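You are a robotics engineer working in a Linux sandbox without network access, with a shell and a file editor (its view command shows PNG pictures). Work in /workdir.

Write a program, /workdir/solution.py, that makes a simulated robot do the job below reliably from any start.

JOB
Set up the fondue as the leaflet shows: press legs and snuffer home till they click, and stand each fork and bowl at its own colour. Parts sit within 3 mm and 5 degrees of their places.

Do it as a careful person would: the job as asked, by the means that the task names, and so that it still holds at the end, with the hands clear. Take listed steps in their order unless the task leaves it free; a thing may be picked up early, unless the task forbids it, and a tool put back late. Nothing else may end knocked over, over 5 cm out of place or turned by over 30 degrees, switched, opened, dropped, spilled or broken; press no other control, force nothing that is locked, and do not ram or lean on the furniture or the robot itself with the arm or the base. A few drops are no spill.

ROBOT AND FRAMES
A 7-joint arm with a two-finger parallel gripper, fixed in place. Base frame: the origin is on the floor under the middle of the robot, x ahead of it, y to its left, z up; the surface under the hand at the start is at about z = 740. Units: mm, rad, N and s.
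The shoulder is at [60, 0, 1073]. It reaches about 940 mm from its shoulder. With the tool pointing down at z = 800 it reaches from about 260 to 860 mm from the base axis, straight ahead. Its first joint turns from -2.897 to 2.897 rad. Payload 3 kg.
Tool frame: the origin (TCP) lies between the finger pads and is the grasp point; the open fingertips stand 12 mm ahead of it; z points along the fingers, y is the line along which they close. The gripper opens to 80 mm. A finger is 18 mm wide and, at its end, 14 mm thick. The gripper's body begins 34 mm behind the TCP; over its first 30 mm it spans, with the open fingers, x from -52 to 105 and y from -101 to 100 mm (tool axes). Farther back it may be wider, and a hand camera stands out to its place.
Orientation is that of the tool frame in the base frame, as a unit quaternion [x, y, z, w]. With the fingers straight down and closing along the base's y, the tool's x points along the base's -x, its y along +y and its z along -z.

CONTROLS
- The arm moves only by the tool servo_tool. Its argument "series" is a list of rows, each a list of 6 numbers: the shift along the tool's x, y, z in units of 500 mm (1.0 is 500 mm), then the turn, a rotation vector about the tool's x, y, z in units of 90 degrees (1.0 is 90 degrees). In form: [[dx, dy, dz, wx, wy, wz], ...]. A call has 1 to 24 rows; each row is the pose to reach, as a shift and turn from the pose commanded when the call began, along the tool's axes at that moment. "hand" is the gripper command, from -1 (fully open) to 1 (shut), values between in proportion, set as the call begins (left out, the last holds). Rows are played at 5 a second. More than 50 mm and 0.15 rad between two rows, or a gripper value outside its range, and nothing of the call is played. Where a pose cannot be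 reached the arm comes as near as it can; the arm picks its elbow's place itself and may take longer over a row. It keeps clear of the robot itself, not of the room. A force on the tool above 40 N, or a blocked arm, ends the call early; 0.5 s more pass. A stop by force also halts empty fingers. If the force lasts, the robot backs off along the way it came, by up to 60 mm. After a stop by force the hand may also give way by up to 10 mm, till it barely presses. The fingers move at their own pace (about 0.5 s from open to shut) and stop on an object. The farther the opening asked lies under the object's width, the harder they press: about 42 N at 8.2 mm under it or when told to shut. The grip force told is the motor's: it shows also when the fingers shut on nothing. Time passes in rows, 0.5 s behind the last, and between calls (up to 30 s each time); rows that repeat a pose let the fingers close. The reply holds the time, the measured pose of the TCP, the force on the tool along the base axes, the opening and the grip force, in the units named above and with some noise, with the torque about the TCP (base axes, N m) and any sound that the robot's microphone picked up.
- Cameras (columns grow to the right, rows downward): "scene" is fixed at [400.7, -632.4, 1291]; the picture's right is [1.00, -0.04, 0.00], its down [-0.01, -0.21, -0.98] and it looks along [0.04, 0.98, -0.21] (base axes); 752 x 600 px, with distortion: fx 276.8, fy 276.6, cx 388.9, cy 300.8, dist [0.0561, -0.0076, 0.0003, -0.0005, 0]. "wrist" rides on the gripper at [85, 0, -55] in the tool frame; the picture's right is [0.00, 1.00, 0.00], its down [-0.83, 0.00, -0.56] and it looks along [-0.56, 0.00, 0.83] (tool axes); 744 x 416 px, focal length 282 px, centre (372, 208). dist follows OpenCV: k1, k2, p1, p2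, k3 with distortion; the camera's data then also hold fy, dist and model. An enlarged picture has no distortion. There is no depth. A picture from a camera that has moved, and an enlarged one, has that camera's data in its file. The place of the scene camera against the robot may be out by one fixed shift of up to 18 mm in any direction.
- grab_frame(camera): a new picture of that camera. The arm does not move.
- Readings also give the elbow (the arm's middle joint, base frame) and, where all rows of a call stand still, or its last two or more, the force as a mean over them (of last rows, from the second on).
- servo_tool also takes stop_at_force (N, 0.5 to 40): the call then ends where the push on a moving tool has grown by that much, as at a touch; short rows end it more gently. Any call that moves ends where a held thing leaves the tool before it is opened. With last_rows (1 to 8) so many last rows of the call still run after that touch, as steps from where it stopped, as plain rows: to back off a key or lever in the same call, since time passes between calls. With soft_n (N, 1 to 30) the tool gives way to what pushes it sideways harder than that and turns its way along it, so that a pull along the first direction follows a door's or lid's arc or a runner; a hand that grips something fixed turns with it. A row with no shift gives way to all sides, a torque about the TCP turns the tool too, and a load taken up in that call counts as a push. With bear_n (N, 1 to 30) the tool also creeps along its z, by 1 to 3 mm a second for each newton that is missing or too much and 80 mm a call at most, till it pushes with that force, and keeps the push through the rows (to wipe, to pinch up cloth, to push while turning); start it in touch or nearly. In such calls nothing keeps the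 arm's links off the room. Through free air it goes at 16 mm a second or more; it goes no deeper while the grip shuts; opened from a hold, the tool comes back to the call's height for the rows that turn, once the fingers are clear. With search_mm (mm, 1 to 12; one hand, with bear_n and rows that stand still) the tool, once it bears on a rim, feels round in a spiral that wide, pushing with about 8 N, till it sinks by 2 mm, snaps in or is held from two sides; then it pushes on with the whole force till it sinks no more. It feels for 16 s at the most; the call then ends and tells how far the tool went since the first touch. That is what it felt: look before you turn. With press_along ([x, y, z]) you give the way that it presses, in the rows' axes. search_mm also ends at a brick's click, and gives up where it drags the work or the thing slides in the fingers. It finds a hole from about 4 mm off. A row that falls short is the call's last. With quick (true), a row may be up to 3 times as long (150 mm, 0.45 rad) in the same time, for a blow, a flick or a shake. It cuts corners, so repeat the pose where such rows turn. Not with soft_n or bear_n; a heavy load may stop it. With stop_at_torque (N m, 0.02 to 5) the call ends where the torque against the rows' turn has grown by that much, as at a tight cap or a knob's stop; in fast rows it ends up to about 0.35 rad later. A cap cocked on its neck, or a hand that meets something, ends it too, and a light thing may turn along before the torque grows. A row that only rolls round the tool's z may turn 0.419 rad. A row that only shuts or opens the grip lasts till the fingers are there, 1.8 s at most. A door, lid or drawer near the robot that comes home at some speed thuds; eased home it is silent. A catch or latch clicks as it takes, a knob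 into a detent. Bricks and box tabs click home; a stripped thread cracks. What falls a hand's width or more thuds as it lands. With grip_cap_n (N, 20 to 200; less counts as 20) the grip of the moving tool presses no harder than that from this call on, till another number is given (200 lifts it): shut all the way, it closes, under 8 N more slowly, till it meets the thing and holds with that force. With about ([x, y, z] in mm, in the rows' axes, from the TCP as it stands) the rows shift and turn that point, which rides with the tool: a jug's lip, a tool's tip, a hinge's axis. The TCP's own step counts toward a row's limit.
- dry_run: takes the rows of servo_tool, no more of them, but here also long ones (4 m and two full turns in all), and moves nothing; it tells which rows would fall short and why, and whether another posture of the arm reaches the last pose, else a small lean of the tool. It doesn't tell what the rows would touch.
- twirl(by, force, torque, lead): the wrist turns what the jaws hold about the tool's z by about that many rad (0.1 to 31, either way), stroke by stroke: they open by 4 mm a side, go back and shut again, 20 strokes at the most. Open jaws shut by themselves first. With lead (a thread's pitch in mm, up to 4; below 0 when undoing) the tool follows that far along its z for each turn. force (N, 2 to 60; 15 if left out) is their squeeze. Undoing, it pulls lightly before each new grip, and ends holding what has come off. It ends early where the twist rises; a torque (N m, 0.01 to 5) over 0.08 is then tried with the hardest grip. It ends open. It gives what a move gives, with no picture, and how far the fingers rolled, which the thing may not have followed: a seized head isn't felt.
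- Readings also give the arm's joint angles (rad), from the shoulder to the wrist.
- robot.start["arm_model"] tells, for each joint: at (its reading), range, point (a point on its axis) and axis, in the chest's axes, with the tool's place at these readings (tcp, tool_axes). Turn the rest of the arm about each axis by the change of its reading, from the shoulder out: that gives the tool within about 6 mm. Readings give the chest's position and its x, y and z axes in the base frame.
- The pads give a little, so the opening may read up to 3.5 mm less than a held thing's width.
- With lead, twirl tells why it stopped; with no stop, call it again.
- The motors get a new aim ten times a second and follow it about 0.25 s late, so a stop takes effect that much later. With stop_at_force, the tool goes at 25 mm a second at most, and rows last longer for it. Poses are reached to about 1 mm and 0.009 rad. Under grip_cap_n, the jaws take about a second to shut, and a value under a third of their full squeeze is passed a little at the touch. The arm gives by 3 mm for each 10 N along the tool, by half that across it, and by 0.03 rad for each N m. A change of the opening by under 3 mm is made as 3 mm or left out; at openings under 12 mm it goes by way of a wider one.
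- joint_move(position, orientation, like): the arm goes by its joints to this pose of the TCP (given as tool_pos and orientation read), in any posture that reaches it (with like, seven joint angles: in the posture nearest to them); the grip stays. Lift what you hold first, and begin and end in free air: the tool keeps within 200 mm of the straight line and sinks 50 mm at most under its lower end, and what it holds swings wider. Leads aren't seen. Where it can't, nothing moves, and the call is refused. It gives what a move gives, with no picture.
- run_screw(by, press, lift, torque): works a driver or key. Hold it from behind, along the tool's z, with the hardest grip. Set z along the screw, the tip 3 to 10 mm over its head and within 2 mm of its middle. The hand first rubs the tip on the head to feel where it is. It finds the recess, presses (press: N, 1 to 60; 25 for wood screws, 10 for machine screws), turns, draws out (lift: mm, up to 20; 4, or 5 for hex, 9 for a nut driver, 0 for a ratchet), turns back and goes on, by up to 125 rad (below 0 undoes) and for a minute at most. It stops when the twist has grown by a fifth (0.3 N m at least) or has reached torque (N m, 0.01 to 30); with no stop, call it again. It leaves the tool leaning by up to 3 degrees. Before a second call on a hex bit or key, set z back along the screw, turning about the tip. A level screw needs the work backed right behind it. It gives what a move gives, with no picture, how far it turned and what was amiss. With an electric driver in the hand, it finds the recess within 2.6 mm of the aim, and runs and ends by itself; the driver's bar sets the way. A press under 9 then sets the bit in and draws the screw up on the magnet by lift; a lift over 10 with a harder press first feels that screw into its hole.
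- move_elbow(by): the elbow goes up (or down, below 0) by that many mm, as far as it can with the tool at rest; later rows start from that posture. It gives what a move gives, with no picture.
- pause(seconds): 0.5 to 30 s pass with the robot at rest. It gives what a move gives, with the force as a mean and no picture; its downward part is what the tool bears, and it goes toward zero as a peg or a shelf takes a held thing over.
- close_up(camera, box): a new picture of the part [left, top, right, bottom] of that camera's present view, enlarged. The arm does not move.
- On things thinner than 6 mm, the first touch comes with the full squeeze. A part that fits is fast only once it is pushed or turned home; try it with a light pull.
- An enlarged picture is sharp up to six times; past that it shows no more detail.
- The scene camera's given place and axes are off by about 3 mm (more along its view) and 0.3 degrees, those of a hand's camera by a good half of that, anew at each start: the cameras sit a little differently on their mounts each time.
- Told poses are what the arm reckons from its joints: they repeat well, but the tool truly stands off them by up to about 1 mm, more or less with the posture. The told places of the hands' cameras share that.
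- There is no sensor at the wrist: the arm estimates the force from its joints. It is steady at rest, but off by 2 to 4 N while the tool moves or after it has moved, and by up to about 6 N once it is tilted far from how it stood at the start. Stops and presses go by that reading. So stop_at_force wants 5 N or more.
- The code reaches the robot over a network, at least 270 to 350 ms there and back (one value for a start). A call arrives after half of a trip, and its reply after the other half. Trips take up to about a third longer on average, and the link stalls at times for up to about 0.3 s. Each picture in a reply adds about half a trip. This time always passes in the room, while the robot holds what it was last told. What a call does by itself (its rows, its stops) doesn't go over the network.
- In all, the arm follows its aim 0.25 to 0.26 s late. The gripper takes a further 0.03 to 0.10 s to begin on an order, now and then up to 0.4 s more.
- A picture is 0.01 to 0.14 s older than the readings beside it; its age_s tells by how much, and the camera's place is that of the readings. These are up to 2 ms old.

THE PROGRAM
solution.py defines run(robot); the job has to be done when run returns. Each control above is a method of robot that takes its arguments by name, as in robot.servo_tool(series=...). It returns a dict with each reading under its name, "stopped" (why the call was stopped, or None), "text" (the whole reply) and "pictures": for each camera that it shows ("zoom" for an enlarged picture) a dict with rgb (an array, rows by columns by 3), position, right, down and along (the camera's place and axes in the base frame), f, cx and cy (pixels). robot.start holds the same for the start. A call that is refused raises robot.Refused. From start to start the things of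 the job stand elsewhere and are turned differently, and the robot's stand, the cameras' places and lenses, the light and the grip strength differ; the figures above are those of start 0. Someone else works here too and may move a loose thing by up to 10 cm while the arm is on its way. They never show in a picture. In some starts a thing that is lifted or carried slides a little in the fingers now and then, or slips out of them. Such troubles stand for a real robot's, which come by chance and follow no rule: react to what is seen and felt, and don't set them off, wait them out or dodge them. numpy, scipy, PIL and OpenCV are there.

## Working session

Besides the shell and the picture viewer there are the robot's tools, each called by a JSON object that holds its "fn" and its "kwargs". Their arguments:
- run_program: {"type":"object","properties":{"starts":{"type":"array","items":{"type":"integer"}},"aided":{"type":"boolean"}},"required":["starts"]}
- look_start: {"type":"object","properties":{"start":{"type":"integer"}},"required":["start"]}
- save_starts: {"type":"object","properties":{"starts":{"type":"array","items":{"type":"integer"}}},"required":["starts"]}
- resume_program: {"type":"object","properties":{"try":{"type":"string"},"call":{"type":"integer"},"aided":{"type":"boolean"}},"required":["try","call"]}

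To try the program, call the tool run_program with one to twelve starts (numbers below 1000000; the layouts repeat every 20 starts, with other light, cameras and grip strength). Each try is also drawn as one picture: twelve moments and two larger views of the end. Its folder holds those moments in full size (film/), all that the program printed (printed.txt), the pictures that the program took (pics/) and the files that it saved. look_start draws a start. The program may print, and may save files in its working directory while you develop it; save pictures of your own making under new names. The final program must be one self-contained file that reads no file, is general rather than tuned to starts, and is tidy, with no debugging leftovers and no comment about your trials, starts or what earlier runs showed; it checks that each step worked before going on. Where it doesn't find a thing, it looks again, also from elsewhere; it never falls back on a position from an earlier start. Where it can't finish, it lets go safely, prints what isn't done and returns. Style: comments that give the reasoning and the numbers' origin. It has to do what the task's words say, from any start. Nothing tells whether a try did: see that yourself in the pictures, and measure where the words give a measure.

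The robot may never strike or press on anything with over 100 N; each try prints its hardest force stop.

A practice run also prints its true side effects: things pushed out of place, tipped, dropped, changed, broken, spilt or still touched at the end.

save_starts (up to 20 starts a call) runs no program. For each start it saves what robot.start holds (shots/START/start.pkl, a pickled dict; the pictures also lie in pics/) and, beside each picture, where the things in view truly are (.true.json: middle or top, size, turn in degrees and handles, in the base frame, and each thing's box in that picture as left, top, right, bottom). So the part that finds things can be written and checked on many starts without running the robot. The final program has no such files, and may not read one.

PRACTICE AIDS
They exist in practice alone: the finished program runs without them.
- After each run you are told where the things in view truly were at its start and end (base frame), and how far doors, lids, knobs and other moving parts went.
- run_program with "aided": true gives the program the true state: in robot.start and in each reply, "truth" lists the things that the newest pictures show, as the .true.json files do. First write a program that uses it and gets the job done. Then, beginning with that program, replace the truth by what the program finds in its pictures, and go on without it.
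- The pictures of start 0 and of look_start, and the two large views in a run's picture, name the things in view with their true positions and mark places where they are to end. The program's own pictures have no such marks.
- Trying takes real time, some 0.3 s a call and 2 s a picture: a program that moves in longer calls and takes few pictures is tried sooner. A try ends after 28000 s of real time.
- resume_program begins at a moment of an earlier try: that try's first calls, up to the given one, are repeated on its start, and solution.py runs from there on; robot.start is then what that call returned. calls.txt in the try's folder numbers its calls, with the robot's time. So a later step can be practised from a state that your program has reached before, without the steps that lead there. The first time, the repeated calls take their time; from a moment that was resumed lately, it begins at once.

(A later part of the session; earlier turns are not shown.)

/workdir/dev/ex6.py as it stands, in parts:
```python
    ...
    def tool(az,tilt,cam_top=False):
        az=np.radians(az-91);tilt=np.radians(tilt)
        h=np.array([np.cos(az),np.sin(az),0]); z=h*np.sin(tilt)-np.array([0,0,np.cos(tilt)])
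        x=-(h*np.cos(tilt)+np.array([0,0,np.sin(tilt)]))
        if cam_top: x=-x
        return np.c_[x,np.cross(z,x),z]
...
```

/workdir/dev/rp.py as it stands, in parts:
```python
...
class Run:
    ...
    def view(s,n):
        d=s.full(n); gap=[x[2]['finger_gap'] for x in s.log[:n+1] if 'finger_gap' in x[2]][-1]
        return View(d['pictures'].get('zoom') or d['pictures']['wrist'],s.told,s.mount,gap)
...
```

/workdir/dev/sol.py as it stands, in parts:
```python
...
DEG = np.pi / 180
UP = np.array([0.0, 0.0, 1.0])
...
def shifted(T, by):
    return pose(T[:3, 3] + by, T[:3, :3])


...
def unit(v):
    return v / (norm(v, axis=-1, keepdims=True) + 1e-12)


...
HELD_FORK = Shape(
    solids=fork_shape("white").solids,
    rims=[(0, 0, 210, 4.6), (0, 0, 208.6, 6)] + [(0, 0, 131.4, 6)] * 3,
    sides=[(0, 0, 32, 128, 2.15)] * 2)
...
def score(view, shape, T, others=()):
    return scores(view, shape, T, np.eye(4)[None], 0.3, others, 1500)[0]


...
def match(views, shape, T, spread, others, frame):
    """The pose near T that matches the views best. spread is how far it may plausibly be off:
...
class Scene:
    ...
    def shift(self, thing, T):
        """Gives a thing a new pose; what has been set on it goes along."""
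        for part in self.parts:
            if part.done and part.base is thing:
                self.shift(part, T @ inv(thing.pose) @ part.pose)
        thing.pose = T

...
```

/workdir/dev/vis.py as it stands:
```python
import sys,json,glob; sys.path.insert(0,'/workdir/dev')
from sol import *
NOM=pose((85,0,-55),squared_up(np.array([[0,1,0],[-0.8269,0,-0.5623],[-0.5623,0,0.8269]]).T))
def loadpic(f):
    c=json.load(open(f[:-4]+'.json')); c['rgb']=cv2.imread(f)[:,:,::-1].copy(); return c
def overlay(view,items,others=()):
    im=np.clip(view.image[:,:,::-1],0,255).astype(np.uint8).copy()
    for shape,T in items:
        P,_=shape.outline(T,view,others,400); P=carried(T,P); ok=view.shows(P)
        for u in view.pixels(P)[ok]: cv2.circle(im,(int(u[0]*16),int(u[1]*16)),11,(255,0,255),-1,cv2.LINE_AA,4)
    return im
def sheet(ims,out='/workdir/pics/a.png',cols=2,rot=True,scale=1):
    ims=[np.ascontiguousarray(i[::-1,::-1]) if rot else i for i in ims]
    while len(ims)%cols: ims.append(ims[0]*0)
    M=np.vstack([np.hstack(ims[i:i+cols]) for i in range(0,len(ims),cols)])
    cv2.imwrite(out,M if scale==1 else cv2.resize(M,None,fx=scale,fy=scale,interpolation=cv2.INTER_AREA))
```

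```bash
cd /workdir/runs/018_start3; grep -vE '   (see|cand) |PLAN|took' printed.txt | cut -c1-220
```

```text
[0 1s] BOARD [467.3 325.7 740.4] -44.84 mount [-0.75  0.54 -3.24] [-0.0002 -0.001  -0.    ]
[5 37s] SURVEY missing []
[7 59s]    jump err 0.05
[17 83s]    held white fork v17 shift [-0.5 -0.2 -0.3] turn [-0.3 -0.9  0.2] score 0.79 (100.5 69.7 86.8 lean 1.3 yaw -60)
[19 87s]   aligned off [-0.3 -0.2 64.7] lean 0.5
[20 92s] EXP white fork free 0 u [-0.97  0.25 -0.  ] seat [585.  304.1 760.2]
[20 92s]     in tip [-0.23 -0.84  4.49] axis [0.47 0.17] F [1.2, -0.1, -0.9]
[21 93s]     corr tip [0.24 0.02 3.17] axis [-0.11  0.15] F [1.0, 0.1, -0.6]
[22 95s]     corr tip [0.21 0.   3.07] axis [-0.13 -0.01] F [0.9, -0.7, 0.0]
[23 97s]     corr tip [0.19 0.02 2.87] axis [-0.06 -0.18] F [0.9, -0.6, 0.1]
[24 99s]     corr tip [0.19 0.02 2.87] axis [-0.06 -0.18] F [1.0, -0.6, 0.1]
[25 104s]     servo_tool STOP stopped in row 7: the force on the tool changed by as much as was asked; th [] z 934.2 gap 10.4
[25 104s]     floor tip [ 0.11  0.2  -0.63] axis [-0.13 -0.01] F [0.9, -1.3, 0.3]
[26 106s]     unload tip [ 1.03 -0.1  -0.13] axis [-0.14 -0.08] F [0.5, 0.3, -0.3]
[27 108s]    held white fork v27 shift [ 0. -0. -0.] turn [-0.7 -0.1  0.3] score 0.69 (98.2 68.8 20.4 lean 0.2 yaw -61)
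[27 108s]     seen tip [ 1.4  -0.27 -0.1 ] axis [-0.26 -0.02] F None
[29 112s] TRUTH opened [([586.0, 303.0, 865.0], 0)]
[32 117s] TRUTH risen [([586.0, 303.0, 865.0], 0)]
[43 146s]    held purple fork v43 shift [-1.1 -0.2  0.6] turn [ 0.5 -0.9  0. ] score 0.68 (61.8 99.7 86.0 lean 1.0 yaw 68)
[46 151s]    held purple fork v46 shift [ 0.1  0.  -0.1] turn [-0.3  0.   0. ] score 0.71 (64.6 98.8 85.6 lean 0.2 yaw 68)
[46 151s]   aligned off [-0.1  0.2 65.3] lean 0.2
[47 156s] EXP purple fork wall 3.2 u [ 0.38 -0.93 -0.  ] seat [583.3 348.1 759.9]
[47 156s]     in tip [0.24 0.04 4.2 ] axis [-0.22 -0.02] F [2.8, 0.6, -0.2]
[48 158s]     corr tip [ 1.04 -0.04  2.9 ] axis [-0.09  0.  ] F [1.9, -0.8, -0.4]
[49 161s]     wall tip [ 0.78 -2.5   2.4 ] axis [ 0.03 -0.11] F [1.7, 1.3, 1.0]
[50 165s]     servo_tool STOP stopped in row 7: the force on the tool changed by as much as was asked; th [] z 933.8 gap 10.8
[50 165s]     floor tip [ 1.74 -4.18 -1.08] axis [-0.12  0.41] F [2.0, 0.6, 1.6]
[51 167s]     unload tip [ 1.44 -4.18  0.12] axis [-0.12  0.41] F [1.4, 0.0, 0.3]
[52 169s]    held purple fork v52 shift [-0.1 -0.   0.1] turn [-1.2 -1.1  0.4] score 0.71 (65.9 98.8 20.3 lean 0.7 yaw 66)
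[52 169s]     seen tip [ 0.26 -1.13  0.  ] axis [ 0.27 -0.6 ] F None
[54 172s] TRUTH opened [([585.0, 344.0, 865.0], 2), ([586.0, 303.0, 865.0], 0)]
[57 176s] TRUTH risen [([585.0, 344.0, 865.0], 2), ([586.0, 303.0, 865.0], 0)]
[68 204s]    held yellow fork v68 shift [-0.7 -0.2 -0.2] turn [ 0.3 -1.  -0.1] score 0.76 (19.9 115.7 87.4 lean 1.1 yaw 82)
[69 206s]   aligned off [-0.1  0.1 64.4] lean 0.1
[70 211s] EXP yellow fork free 0 u [ 0.61 -0.8  -0.  ] seat [566.1 389.7 759.8]
[70 211s]     in tip [0.01 0.25 3.76] axis [-0.06 -0.19] F [-0.7, 1.5, 0.9]
[71 212s]     corr tip [0.01 0.05 3.46] axis [-0.06 -0.19] F [-1.0, 0.9, 1.7]
[72 213s]     corr tip [-0.11 -0.56  2.37] axis [0.01 0.31] F [0.2, 0.7, 0.5]
[73 215s]     corr tip [-0.09  0.55  4.16] axis [-0.06 -0.19] F [1.0, 0.6, -0.4]
[74 216s]     corr tip [ 0.69 -0.96  2.07] axis [0.01 0.31] F [0.6, -0.1, -0.7]
[75 219s]     servo_tool STOP stopped in row 5: the force on the tool changed by as much as was asked; th [] z 933.3 gap 10.8
[75 219s]     floor tip [ 0.69 -0.96 -0.53] axis [0.01 0.31] F [0.0, -0.7, 1.8]
[76 221s]     unload tip [ 0.99 -0.66  0.07] axis [0.01 0.31] F [0.3, 0.0, 0.3]
[77 223s]    held yellow fork v77 shift [-0.1  0.   0.1] turn [-0.2 -0.4  0. ] score 0.73 (23.1 115.9 20.3 lean 0.2 yaw 82)
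[77 223s]     seen tip [ 0.16  0.16 -0.04] axis [0.28 0.02] F None
[79 227s] TRUTH opened [([560.0, 395.0, 864.0], 6), ([585.0, 344.0, 865.0], 2), ([586.0, 303.0, 865.0], 0)]
[82 231s] TRUTH risen [([560.0, 396.0, 864.0], 6), ([585.0, 344.0, 865.0], 2), ([586.0, 303.0, 865.0], 0)]
[93 258s]    held green fork v93 shift [-1.3 -0.2 -0. ] turn [ 0.3 -1.  -0.3] score 0.76 (-25.8 115.8 86.2 lean 1.4 yaw 83)
[95 262s]    held green fork v95 shift [-0.  0.  0.] turn [-0.1 -0.2 -0. ] score 0.77 (-22.8 115.8 85.2 lean 0.3 yaw 83)
[95 262s]   aligned off [-0.4  0.1 64.8] lean 0.2
[96 267s] EXP green fork free 0 u [ 0.61 -0.79 -0.  ] seat [534.3 421.6 759.8]
[96 267s]     in tip [-0.39 -0.51  4.11] axis [ 0.08 -0.13] F [-0.4, 0.8, 0.6]
[97 268s]     corr tip [-0.84  1.19  3.21] axis [ 0.2  -0.26] F [-1.3, -0.7, 0.4]
[98 271s]     corr tip [0.38 0.58 2.93] axis [-0.27 -0.06] F [-1.3, 0.3, 0.8]
[99 273s]     corr tip [ 0.94 -0.35  3.22] axis [-0.09 -0.12] F [-1.2, 0.4, 0.5]
[100 276s]     corr tip [-1.46 -0.28  3.23] axis [0.34 0.39] F [0.0, 0.4, 0.3]
[101 279s]     servo_tool STOP stopped in row 7: the force on the tool changed by as much as was asked; th [] z 933.5 gap 10.8
[101 279s]     floor tip [-1.19 -0.17 -1.08] axis [0.18 0.28] F [0.9, 0.4, 0.7]
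[102 281s]     unload tip [-1.19 -0.17  0.02] axis [0.18 0.28] F [0.7, 0.7, -0.5]
[103 283s]    held green fork v103 shift [ 0.1 -0.  -0.1] turn [-0.5 -0.2  0.2] score 0.77 (-23.2 115.7 20.6 lean 0.2 yaw 83)
[103 283s]     seen tip [-1.62  0.5   0.14] axis [0.31 0.07] F None
[105 287s] TRUTH opened [([535.0, 422.0, 865.0], 1), ([560.0, 396.0, 864.0], 6), ([585.0, 344.0, 865.0], 2), ([586.0, 303.0, 865.0], 0)]
[108 293s] TRUTH risen [([533.0, 422.0, 865.0], 0), ([560.0, 396.0, 864.0], 6), ([585.0, 344.0, 865.0], 2), ([586.0, 303.0, 865.0], 0)]
[119 321s]    held blue fork v119 shift [-0.9 -0.2 -0.2] turn [-0.1 -0.8 -0.3] score 0.80 (-66.2 98.8 86.8 lean 0.9 yaw 67)
[121 325s]   aligned off [ 0.2  0.  65.8] lean 0.4
[122 330s] EXP blue fork wall -3.2 u [ 0.38 -0.93 -0.  ] seat [492.8 439.4 760.2]
[122 330s]     in tip [-0.56 -0.48  3.33] axis [-0.27 -0.07] F [-0.1, 1.2, 0.9]
[123 332s]     corr tip [-0.42  0.31  2.52] axis [ 0.18 -0.1 ] F [-0.2, -1.0, 0.7]
[124 334s]     corr tip [-0.72  0.61  3.82] axis [ 0.18 -0.1 ] F [-0.5, -0.8, 0.1]
[125 337s]     corr tip [ 0.46 -0.15  2.53] axis [-0.3  -0.08] F [-0.3, 0.9, -0.4]
[126 338s]     corr tip [ 0.96 -0.85  3.35] axis [-0.08  0.38] F [0.3, 0.0, 0.4]
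[127 342s]     wall tip [-0.07  0.24  3.27] axis [-0.07  0.68] F [0.1, -2.5, 0.3]
[128 348s]     servo_tool STOP stopped in row 8: the force on the tool changed by as much as was asked; th [] z 933.8 gap 10.8
[128 348s]     floor tip [ 0.    0.99 -1.25] axis [-0.15  0.43] F [0.1, -1.0, 1.2]
[129 350s]     unload tip [-0.5   1.41 -0.55] axis [-0.02  0.46] F [0.0, -1.6, 0.4]
[130 353s]    held blue fork v130 shift [-0. -0.  0.] turn [-0.5  0.   0.2] score 0.79 (-64.9 100.1 19.8 lean 0.4 yaw 67)
[130 353s]     seen tip [-0.44  1.36 -0.6 ] axis [-0.04  0.47] F None
[132 358s] TRUTH opened [([490.0, 446.0, 865.0], 6), ([534.0, 422.0, 865.0], 0), ([560.0, 396.0, 864.0], 6), ([585.0, 344.0, 865.0], 2), ([586.0, 303.0, 865.0], 0)]
[135 362s] TRUTH risen [([489.0, 446.0, 865.0], 6), ([534.0, 422.0, 865.0], 0), ([560.0, 396.0, 864.0], 6), ([585.0, 344.0, 865.0], 2), ([586.0, 303.0, 865.0], 0)]
[146 390s]    held red fork v146 shift [-0.9 -0.2 -0. ] turn [-0.3 -0.1  0.3] score 0.70 (-96.7 66.1 86.8 lean 0.4 yaw 82)
[147 392s]   aligned off [-0.2  0.2 65.1] lean 0.5
[148 397s] EXP red fork free 0 u [ 0.79 -0.61 -0.  ] seat [447.7 440.2 759.8]
[148 397s]     in tip [-0.1  -0.21  3.76] axis [0.46 0.05] F [-0.2, 2.4, -0.1]
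[149 398s]     corr tip [ 0.45 -0.03  2.87] axis [0.04 0.12] F [-0.4, 0.4, 0.9]
[150 399s]     corr tip [-0.55  0.07  2.97] axis [0.04 0.12] F [0.4, 0.4, 0.2]
[151 401s]     corr tip [-0.17  0.5   2.97] axis [-0.14 -0.34] F [0.2, 0.6, 2.3]
[152 402s]     corr tip [0.85 0.16 2.98] axis [-0.05  0.12] F [-0.3, -0.1, 2.2]
[153 406s]     servo_tool STOP stopped in row 8: the force on the tool changed by as much as was asked; th [] z 933.8 gap 10.8
[153 406s]     floor tip [ 1.02  0.08 -0.72] axis [-0.04  0.15] F [0.7, 0.5, 2.7]
[154 408s]     unload tip [ 0.85 -0.04  0.28] axis [-0.05  0.12] F [0.6, -0.3, 0.4]
[155 410s]    held red fork v155 shift [-0.  0.  0.] turn [ 0.8 -0.1 -0.3] score 0.69 (-95.1 68.4 20.7 lean 0.1 yaw 83)
[155 410s]     seen tip [0.66 0.05 0.21] axis [0.02 0.09] F None
[157 415s] TRUTH opened [([449.0, 440.0, 865.0], 0), ([489.0, 446.0, 865.0], 6), ([534.0, 422.0, 865.0], 0), ([560.0, 396.0, 864.0], 6), ([585.0, 344.0, 865.0], 2), ([586.0, 303.0, 865.0], 0)]
[160 418s] TRUTH risen [([449.0, 440.0, 865.0], 0), ([489.0, 446.0, 865.0], 6), ([534.0, 422.0, 865.0], 0), ([560.0, 396.0, 864.0], 6), ([585.0, 344.0, 865.0], 2), ([586.0, 303.0, 865.0], 0)]
[163 424s] TRUTH end [([449.0, 440.0, 865.0], 0), ([489.0, 446.0, 865.0], 6), ([534.0, 422.0, 865.0], 0), ([560.0, 396.0, 864.0], 6), ([585.0, 344.0, 865.0], 2), ([586.0, 303.0, 865.0], 0)]
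[165 444s] TRUTH end [([449.0, 440.0, 865.0], 0), ([489.0, 446.0, 865.0], 6), ([534.0, 422.0, 865.0], 0), ([560.0, 396.0, 864.0], 6), ([585.0, 344.0, 865.0], 2), ([586.0, 303.0, 865.0], 0)]
[167 463s] TRUTH end [([449.0, 440.0, 865.0], 0), ([489.0, 446.0, 865.0], 6), ([534.0, 422.0, 865.0], 0), ([560.0, 396.0, 864.0], 6), ([585.0, 344.0, 865.0], 2), ([586.0, 303.0, 865.0], 0)]
[169 482s] TRUTH end [([449.0, 440.0, 865.0], 0), ([489.0, 446.0, 865.0], 6), ([534.0, 422.0, 865.0], 0), ([560.0, 396.0, 864.0], 6), ([585.0, 344.0, 865.0], 2), ([586.0, 303.0, 865.0], 0)]
[169 482s] END cpu 51
```

```bash
cd /workdir/dev; ./x <<'EOF'
from rp import *
for run,n,k in ((17,30,0),(17,33,0),(18,29,0),(18,32,0),(18,54,1),(18,57,1),(18,79,2),(18,82,2),(18,105,3),(18,108,3),(18,132,4),(18,135,4),(18,157,5),(18,160,5),(16,50,0),(16,366,2),(16,421,3),(16,279,1),(16,565,4),(16,55,0),(16,370,2),(16,425,3)):
    r=Run(run); p=r.P[8+k]; v=r.view(n); r.scene.shift(r.job.board,shifted(r.B,(0.9,-1.5,0)))
    seat=r.scene.seat(p); u=unit(v.tool[:3,2]*(1,1,0)); y=np.cross(UP,u); out=''
    for S in (HELD_FORK,p.shape):
        t=time.time(); fr=shifted(seat,UP*27)
        T=match([v],S,seat,(1,1,.3,.06,.06,.01),(),fr); out+='  u %5.2f y %5.2f tip %s %.2f |'%(T[:3,2]@u/DEG,T[:3,2]@y/DEG,(T[:3,3]-seat[:3,3]).round(1),score(v,S,T))
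    print(run,n,p.name[:6],out)
EOF
```

```text
17 30 white    u -0.03 y  1.39 tip [-0.8 -2.4 -0.2] 0.66 |  u -0.08 y  1.38 tip [-0.8 -2.6 -0.1] 0.72 |
17 33 white    u  0.02 y -0.16 tip [ 0.8 -2.1 -0.2] 0.61 |  u  0.14 y  0.19 tip [-0.5 -1.9 -0.3] 0.76 |
18 29 white    u -0.07 y  0.17 tip [ 2.5 -0.   0.3] 0.66 |  u -0.10 y  0.17 tip [ 2.4 -0.   0.2] 0.75 |
18 32 white    u  0.05 y  0.24 tip [ 3.  -0.2  0. ] 0.66 |  u -0.00 y  0.29 tip [3.  0.  0.4] 0.67 |
18 54 purple   u  1.40 y  0.27 tip [ 0.8 -2.3 -0.3] 0.71 |  u  1.46 y  0.33 tip [ 0.6 -2.3 -0.6] 0.71 |
18 57 purple   u  1.49 y  0.22 tip [ 0.5 -2.1  0.3] 0.58 |  u  1.69 y  0.11 tip [ 0.7 -1.4 -0.1] 0.47 |
18 79 yellow   u -5.37 y -1.33 tip [ 2.6  0.6 -0.6] 0.82 |  u -5.57 y -1.42 tip [ 3.3  0.3 -0.6] 0.82 |
18 82 yellow   u -9.44 y -3.18 tip [ 7.  -3.1  0.5] 0.16 |  u -5.80 y -0.84 tip [ 2.5 -1.3  0.1] 0.74 |
18 105 green    u  0.03 y  0.61 tip [-0.  -0.3 -0.5] 0.72 |  u  0.10 y  0.61 tip [-0.1 -0.2 -0.7] 0.81 |
18 108 green    u  0.10 y -0.04 tip [-0.7  0.1 -0.1] 0.66 |  u  0.11 y -0.07 tip [-0.6  0.2 -0.2] 0.73 |
18 132 blue f   u -5.89 y -0.57 tip [ 2.9 -2.9 -0.4] 0.77 |  u -5.70 y -0.37 tip [ 2.  -2.5 -0.4] 0.79 |
18 135 blue f   u -4.99 y -1.41 tip [ 4.   1.1 -0. ] 0.76 |  u -5.33 y  0.26 tip [-1.2 -2.3 -0.1] 0.75 |
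18 157 red fo   u -0.29 y  0.11 tip [ 2.2 -1.1  0.1] 0.71 |  u -0.21 y  0.13 tip [ 2.1 -1.1 -0.3] 0.57 |
18 160 red fo   u  0.07 y  0.16 tip [ 1.2 -0.4 -0.4] 0.63 |  u  0.14 y  0.08 tip [ 1.1  0.  -0.3] 0.73 |
16 50 white    u -3.45 y  0.75 tip [2.  0.9 0.2] 0.70 |  u -4.05 y  1.16 tip [1.8 3.5 0.8] 0.71 |
16 366 yellow   u  6.08 y  0.72 tip [-1.6  0.5  0.4] 0.67 |  u  6.04 y  0.72 tip [-1.5  0.4  0.5] 0.70 |
16 421 green    u -9.20 y -4.55 tip [6.6 1.6 0.8] 0.07 |  u -6.16 y -0.91 tip [ 2.9 -2.4 -0.3] 0.69 |
16 279 purple   u -11.31 y -0.07 tip [ 4.4 -6.5  0.6] 0.19 |  u -3.02 y  0.34 tip [ 1.8 -1.9 -0.3] 0.30 |
16 565 blue f   u -2.28 y  0.83 tip [-0.6  0.1  0.2] 0.53 |  u -2.28 y  1.01 tip [-1.1 -0.1  0.3] 0.31 |
16 55 white    u -0.80 y -3.25 tip [ 0.6 -0.2 -0.2] 0.75 |  u -0.71 y -3.26 tip [ 0.5 -0.3 -0. ] 0.76 |
16 370 yellow   u  0.20 y  6.30 tip [-1.1  1.8 -0.4] 0.76 |  u  0.20 y  6.34 tip [-1.1  1.9 -0.3] 0.79 |
16 425 green    u  0.00 y -6.38 tip [ 3.5 -2.6  0. ] 0.64 |  u  0.13 y -6.33 tip [ 3.5 -2.4  0.4] 0.70 |
```

```bash
cd /workdir; wc -l src/*.py dev/*.py; cat src/a_shapes.py
```

```text
   321 src/a_shapes.py
   255 src/b_vision.py
   208 src/c_planning.py
   112 src/d_arm.py
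   199 src/e_scene.py
   426 src/f_job.py
    45 dev/base.py
     5 dev/ed.py
    11 dev/ex1.py
    13 dev/ex2.py
    31 dev/ex3.py
    12 dev/ex4.py
    30 dev/ex5.py
    37 dev/ex6.py
    24 dev/ex7.py
    64 dev/geo.py
    94 dev/hook.py
    16 dev/k1.py
    17 dev/k2.py
    16 dev/k3.py
    76 dev/kin.py
    17 dev/m1.py
    27 dev/m2.py
    35 dev/m3.py
    27 dev/m4.py
    14 dev/mont.py
    12 dev/p1.py
    39 dev/p2.py
    13 dev/p3.py
    13 dev/p4.py
    15 dev/p5.py
    17 dev/p6.py
     8 dev/resume.py
    23 dev/rp.py
    26 dev/s_fork.py
    19 dev/s_jump.py
  1521 dev/sol.py
    16 dev/t1.py
    25 dev/t2.py
    18 dev/t3.py
    18 dev/t4.py
     8 dev/t5.py
    13 dev/t6.py
    12 dev/t7.py
    10 dev/v1.py
    11 dev/v2.py
    16 dev/vis.py
  3985 total
"""Sets up the fondue set as its leaflet shows.

The leaflet's order is: board (it lies ready), burner, snuffer, four legs, ring, pot, six forks,
three bowls. Every part goes through the same cycle: find it, plan a grasp and a low carry, take
it, see how it sits in the fingers, bring it over its seat, feel it home, let go, and look whether
it sits right. A part that slips out or sits wrong is found again and goes through the cycle anew.

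Things are found by laying their known outlines over the edges in the wrist camera's pictures.
Poses are 4 x 4 matrices in the base frame; lengths are mm, angles rad, forces N.
"""
from collections import namedtuple
from contextlib import suppress
from copy import copy

import cv2
import numpy as np
from numpy.linalg import inv, norm
from scipy.optimize import least_squares, linear_sum_assignment
from scipy.spatial.transform import Rotation

DEG = np.pi / 180
UP = np.array([0.0, 0.0, 1.0])


# ---------------------------------------------------------------------------------------------
# Poses
# ---------------------------------------------------------------------------------------------

def pose(place=(0, 0, 0), axes=np.eye(3)):
    T = np.eye(4)
    T[:3, :3], T[:3, 3] = axes, place
    return T


def turn(vector):
    return cv2.Rodrigues(np.array(vector, float))[0]


def spin(angle, place=(0, 0, 0)):
    return pose(place, turn(UP * angle))


def turn_vector(axes):
    return Rotation.from_matrix(axes).as_rotvec()


def squared_up(axes):
    u, _, v = np.linalg.svd(axes)
    return u @ v


def carried(T, points):
    """The points moved by a pose, or by each of a stack of poses."""
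    place = T[:3, 3] if T.ndim == 2 else T[:, None, :3, 3]
    return np.asarray(points, float) @ np.swapaxes(T[..., :3, :3], -1, -2) + place


def stacked(places, turn_vectors=None):
    T = np.tile(np.eye(4), (len(places), 1, 1))
    T[:, :3, 3] = places
    if turn_vectors is not None:
        T[:, :3, :3] = Rotation.from_rotvec(turn_vectors).as_matrix()
    return T


def shifted(T, by):
    return pose(T[:3, 3] + by, T[:3, :3])


def at_height(T, z):
    return shifted(T, UP * (z - T[2, 3]))


def unit(v):
    return v / (norm(v, axis=-1, keepdims=True) + 1e-12)


def heading(angle):
    return np.array([np.cos(angle), np.sin(angle), 0.0])


def bearing(v):
    return np.arctan2(v[1], v[0])


def wrapped(angle, period=2 * np.pi):
    return (angle + period / 2) % period - period / 2


def lean(T):
    """Angle between the pose's z axis and the vertical."""
    return np.arccos(np.clip(T[2, 2], -1, 1))


def lying(angle, z):
    """The pose at height z whose z axis is level and points to the bearing `angle`."""
    return pose(UP * z, np.c_[heading(angle + np.pi / 2), UP, heading(angle)])


def upright(T):
    """The pose turned by the least angle that makes its z axis vertical."""
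    return pose(T[:3, 3], turn(unit(np.cross(T[:3, 2], UP)) * lean(T)) @ T[:3, :3])


def apart(A, B):
    """Distance and angle between two poses."""
    return norm(A[:3, 3] - B[:3, 3]), norm(turn_vector(A[:3, :3].T @ B[:3, :3]))


def subdivided(way, mm, rad):
    """The poses after way[0] along straight moves through way, at most mm and rad apart."""
    out = []
    for A, B in zip(way, way[1:]):
        move, roll = B[:3, 3] - A[:3, 3], turn_vector(A[:3, :3].T @ B[:3, :3])
        n = max(1, int(np.ceil(max(norm(move) / mm, norm(roll) / rad))))
        out += [pose(A[:3, 3] + move * i / n, A[:3, :3] @ turn(roll * i / n))
                for i in range(1, n + 1)]
    return out


def tool_pose(place, facing, tilt=0.0):
    """The tool with its camera looking towards the bearing `facing`, and the fingers tilted that
    way from straight down. A positive tilt thus brings the camera low, a negative one high."""
    z = heading(facing) * np.sin(tilt) - UP * np.cos(tilt)
    x = -heading(facing) * np.cos(tilt) - UP * np.sin(tilt)
    return pose(place, np.c_[x, np.cross(z, x), z])


# ---------------------------------------------------------------------------------------------
# The set's parts. All sizes were triangulated from enlarged pictures (to about 0.2 mm). A part's
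# origin is the middle of its foot and its z points up, as it stands in the finished set.
# ---------------------------------------------------------------------------------------------

def circle(x, y, z, r, n):
    """Points, and the steps from each to the next."""
    a = np.arange(n) * 2 * np.pi / n
    return (np.c_[x + r * np.cos(a), y + r * np.sin(a), np.full(n, z)],
            np.c_[-np.sin(a), np.cos(a), np.zeros(n)] * 2 * np.pi * r / n)


def segment(a, b, step=0.7):
    a, b = np.array(a, float), np.array(b, float)
    n = int(np.ceil(norm(b - a) / step))
    return a + (b - a) * ((np.arange(n) + 0.5) / n)[:, None], np.tile((b - a) / n, (n, 1))


def convex_chunks(x, y, z0, z1, r, bore):
    """The corners of convex pieces of a cylinder: sectors of a wide ring, else short lengths."""
    if bore > 20:
        corners = np.array([circle(x, y, z, radius, 24)[0] for z in (z0, z1)
                            for radius in (bore, r)])
        return [corners[:, [i - 1, i]].reshape(-1, 3) for i in range(24)]
    cuts = [circle(x, y, z, r, 24)[0] for z in np.linspace(z0, z1, 2 + int((z1 - z0) / 25))]
    return [np.vstack(pair) for pair in zip(cuts, cuts[1:])]


class Shape:
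    """solids: cylinders (x, y, z0, z1, radius, bore), which hide and are in the way;
    sides: those stretches (x, y, z0, z1, radius) whose flanks show as two straight edges;
    rims: circles (x, y, z, radius) and lines: pairs of points that show as edges;
    paint: (colour, points) that tell the part from others of its size;
    halo: points beside the paint, from which it stands out."""

    def __init__(self, solids, rims, sides=(), lines=(), paint=None, halo=()):
        self.solids, self.sides, self.halo = np.array(solids, float), sides, halo
        self.colour, self.spots = (paint[0], np.array(paint[1], float)) if paint else (None, None)
        edges = [circle(*rim, int(9 * rim[3])) for rim in rims]
        edges += [segment(*line) for line in lines]
        self.points, self.steps = (np.vstack(e) for e in zip(*edges))
        self.height = self.solids[:, 3].max()
        self.middle = UP * self.height / 2
        self.probe = self.spots[0] if paint else self.middle  # the point that searches go by
        self.hull = np.vstack([circle(x, y, z, r, int(np.clip(r / 2, 6, 36)))[0]
                               for x, y, z0, z1, r, _ in self.solids
                               for z in np.linspace(z0, z1, 2 + int((z1 - z0) / 12))])
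        self.chunks = [chunk for solid in self.solids for chunk in convex_chunks(*solid)]

    def holds(self, points, slack):
        """Which points (part frame) lie within one of the solids, each grown by slack."""
        x, y, z0, z1, r, bore = self.solids.T[:, :, None]
        out = np.hypot(points[:, 0] - x, points[:, 1] - y)
        return ((abs(2 * points[:, 2] - z0 - z1) < z1 - z0 + 2 * slack)
                & (out < r + slack) & (out > bore - slack)).any(0)

    def hides(self, points, eye, slack):
        """Which points (part frame) lie behind one of the solids, each shrunk by slack."""
        x, y, z0, z1, r, bore = self.solids.T[:, :, None]
        ray = eye - points
        rise = np.where(abs(ray[:, 2]) < 1e-6, 1e-6, ray[:, 2])
        a, b = (z0 + slack - points[:, 2]) / rise, (z1 - slack - points[:, 2]) / rise
        t0, t1 = np.maximum(np.minimum(a, b), 0), np.minimum(np.maximum(a, b), 1)
        px, py = points[:, 0] - x, points[:, 1] - y
        nearest = -(px * ray[:, 0] + py * ray[:, 1]) / (ray[:, 0] ** 2 + ray[:, 1] ** 2 + 1e-9)
        d0, d1, least = (np.hypot(px + t * ray[:, 0], py + t * ray[:, 1])
                         for t in (t0, t1, np.clip(nearest, t0, t1)))
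        return ((t0 < t1) & (least < r - slack) & (np.maximum(d0, d1) > bore + slack)).any(0)

    def outline(self, T, view, others=(), most=1500):
        """Points and directions (part frame) of the edges that the view sees of the part at T,
        evenly spread over the picture and 2 pixels apart at the least."""
        eye = carried(inv(T), view.eye)
        edges = [(self.points, self.steps)]
        for x, y, z0, z1, r in self.sides:
            to_eye = eye[:2] - (x, y)
            if norm(to_eye) > 1.5 * r:
                for side in (-1, 1):
                    at = r * heading(bearing(to_eye) + side * np.arccos(r / norm(to_eye)))
                    edges.append(segment(at + (x, y, z0), at + (x, y, z1)))
        points, steps = (np.vstack(e) for e in zip(*edges))
        rays = points - eye
        along = np.cumsum(view.f * norm(np.cross(steps, rays), axis=1) / (rays ** 2).sum(1))
        keep = np.unique(along // max(2, along[-1] / most), return_index=True)[1]
        points, steps = points[keep], steps[keep]
        seen = ~self.hides(points, eye, 0.45)
        for other in others:
            into = inv(other.pose)
            seen &= ~other.shape.hides(carried(into @ T, points), carried(into, view.eye), -0.8)
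        return points[seen], steps[seen]


# The table's height as the task gives it. Above it: the faces that things stand on, the trays'
# rims, and the tallest of the trays' fittings (the legs' cups).
TABLE = 740.0
TRAY, RAILS, DECK, RIMS, CLUTTER = 4.0, 12.0, 20.0, 15.0, 30.0

# Places on the board. Its y points to the fork tubes, its x along the pot's handles.
SOCKETS = [62 * heading(a * DEG) for a in (135, 45, 225, 315)]
TUBES = [118 * heading((35 + 22 * i) * DEG) for i in range(6)]
COASTERS = [106 * heading(a * DEG) for a in (310, 270, 230)]
FORK_COLOURS = ("white", "purple", "yellow", "green", "blue", "red")
BOWL_COLOURS = ("green", "yellow", "red")

BOARD = Shape(
    solids=[(0, 0, 0, DECK, 140, -9)]
    + [(x, y, DECK, 29, 11.1, 4.6) for x, y, _ in SOCKETS]
    + [(x, y, DECK, 26, 32.1, 30.3) for x, y, _ in [(0, 0, 0), *COASTERS]]
    + [(x, y, DECK, 75, 8.5, 6.0) for x, y, _ in TUBES],
    rims=[(x, y, 28.9, r) for x, y, _ in SOCKETS for r in (11.1, 4.65)]
    + [(x, y, 25.8, r) for x, y, _ in [(0, 0, 0), *COASTERS] for r in (32.1, 30.3)]
    + [(x, y, 75, r) for x, y, _ in TUBES for r in (8.5, 6.0)],
    sides=[(x, y, 25, 73, 8.5) for x, y, _ in TUBES])
BOARD_EDGE = Shape(solids=[(0, 0, 0, DECK, 140, -9)], rims=[(0, 0, DECK, 139.5), (0, 0, 26, 31.2)])

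BURNER = Shape(
    solids=[(0, 0, 0, 26, 28, -9), (0, 0, 26, 34, 23.5, -9), (0, 0, 34, 35, 22.5, -9)],
    rims=[(0, 0, 35, 20), (0, 0, 34.9, 22.5), (0, 0, 25.9, 28), (0, 0, 0.3, 27.8)],
    sides=[(0, 0, 3, 25, 28)],
    paint=("blue", [(0, 0, 35), *circle(0, 0, 35, 14, 8)[0]]))

SNUFFER = Shape(
    solids=[(0, 0, 0, 12, 28, -9), (0, 0, 12, 26, 8, -9), (0, 0, 26, 27, 7, -9)],
    rims=[(0, 0, 11.9, 28), (0, 0, 0, 28), (0, 0, 26.9, 7)],
    sides=[(0, 0, 1, 11, 28), (0, 0, 13, 25, 8)],
    paint=("dark", [(0, 0, 27), *circle(0, 0, 12, 20, 8)[0]]))

LEG = Shape(
    solids=[(0, 0, 0, 8, 3.5, -9), (0, 0, 8, 76, 6.5, -9), (0, 0, 76, 84, 3.5, -9)],
    rims=[(0, 0, 84, 2.7), (0, 0, 75.6, 6.3), (0, 0, 8.2, 6.4), (0, 0, 0.5, 3.1)],
    sides=[(0, 0, 1, 8, 3.5), (0, 0, 9, 75, 6.5), (0, 0, 76.5, 83, 3.5)])
CUP = Shape(solids=[(0, 0, 0, 25.5, 14, 7)], rims=[(0, 0, 25.5, 14)])
LEG_IN_CUP = Shape(
    solids=[*CUP.solids, *LEG.solids],
    rims=[(0, 0, 84, 2.5), (0, 0, 75.6, 6.3), (0, 0, 25.5, 13.8), (0, 0, 25.5, 7.6), (0, 0, 0, 14)],
    sides=[(0, 0, 2, 24, 13.8), (0, 0, 27, 75, 6.5), (0, 0, 76.5, 83, 3.5)])

RING = Shape(
    solids=[(0, 0, 0, 9, 73, 51)],
    rims=[(0, 0, 8.9, 73), (0, 0, 8.9, 52.5), (0, 0, 0, 73), (0, 0, 0, 51)]
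    + [(x, y, 8.9, 4.1) for x, y, _ in SOCKETS] * 2,
    paint=("dark", circle(0, 0, 9, 63, 12)[0]))

POT = Shape(
    solids=[(0, 0, 0, 6, 50, -9), (0, 0, 6, 9, 62.6, -9), (0, 0, 9, 75, 66, 62.6)]
    + [(x, y, 58, 63, 11, -9) for x in (-77, 77) for y in (-8, 8)],
    rims=[(0, 0, 75, 66), (0, 0, 75, 62.6)],
    lines=[((88 * x, -18, z), (88 * x, 18, z)) for x in (-1, 1) for z in (58, 63)]
    + [((67 * x, y, z), (88 * x, y, z)) for x in (-1, 1) for y in (-18, 18) for z in (58, 63)])


def bowl_shape(colour):
    return Shape(solids=[(0, 0, 0, 36, 28, -9)], rims=[(0, 0, 36, 28), (0, 0, 35.9, 24.9)],
                 sides=[(0, 0, 3, 34, 28)],
                 paint=(colour, [(0, 0, 32), *circle(0, 0, 32, 15, 6)[0],
                                 *circle(0, 0, 36, 26.5, 8)[0]]))


def fork_shape(colour, lies=False):
    """The origin is between the tines' points; the tines spread along x. The halo tells a fork
    that lies flat from a tray's rim."""
    halo = [(x * s, 0, z) for s in (-1, 1) for x, z in (
        (6, 118), (6, 123), (10, 145), (10, 165), (10, 185), (2, 217), (2, 220))]
    return Shape(
        solids=[(0, 0, 0, 130, 2.15, -9), (0, 0, 130, 210, 6, -9)],
        rims=[(0, 0, 210, 4.6), (0, 0, 208.6, 6), (0, 0, 131.4, 6)],
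        sides=[(0, 0, 32, 128, 2.15), (0, 0, 132, 170, 6), (0, 0, 170, 208, 6)],
        lines=[((3.0 * s, 0, 0), (3.5 * s, 0, 22)) for s in (-1, 1)],
        paint=(colour, [(0, 0, z) for z in (170, 138, 149, 160, 180, 191, 202)]),
        halo=halo if lies else ())


# The hand's camera looks along a held fork, whose near end fills the picture. But the far end
# says where the tines are, so its edges are counted several times.
HELD_FORK = Shape(
    solids=fork_shape("white").solids,
    rims=[(0, 0, 210, 4.6), (0, 0, 208.6, 6)] + [(0, 0, 131.4, 6)] * 3,
    sides=[(0, 0, 32, 128, 2.15)] * 2)


class Thing:
    """A shape and where it is believed to be (None while that isn't known)."""

    def __init__(self, name, shape, T=None):
        self.name, self.shape, self.pose = name, shape, T

    @property
    def middle(self):
        return carried(self.pose, self.shape.middle)

    @property
    def hull(self):
        return carried(self.pose, self.shape.hull)
```

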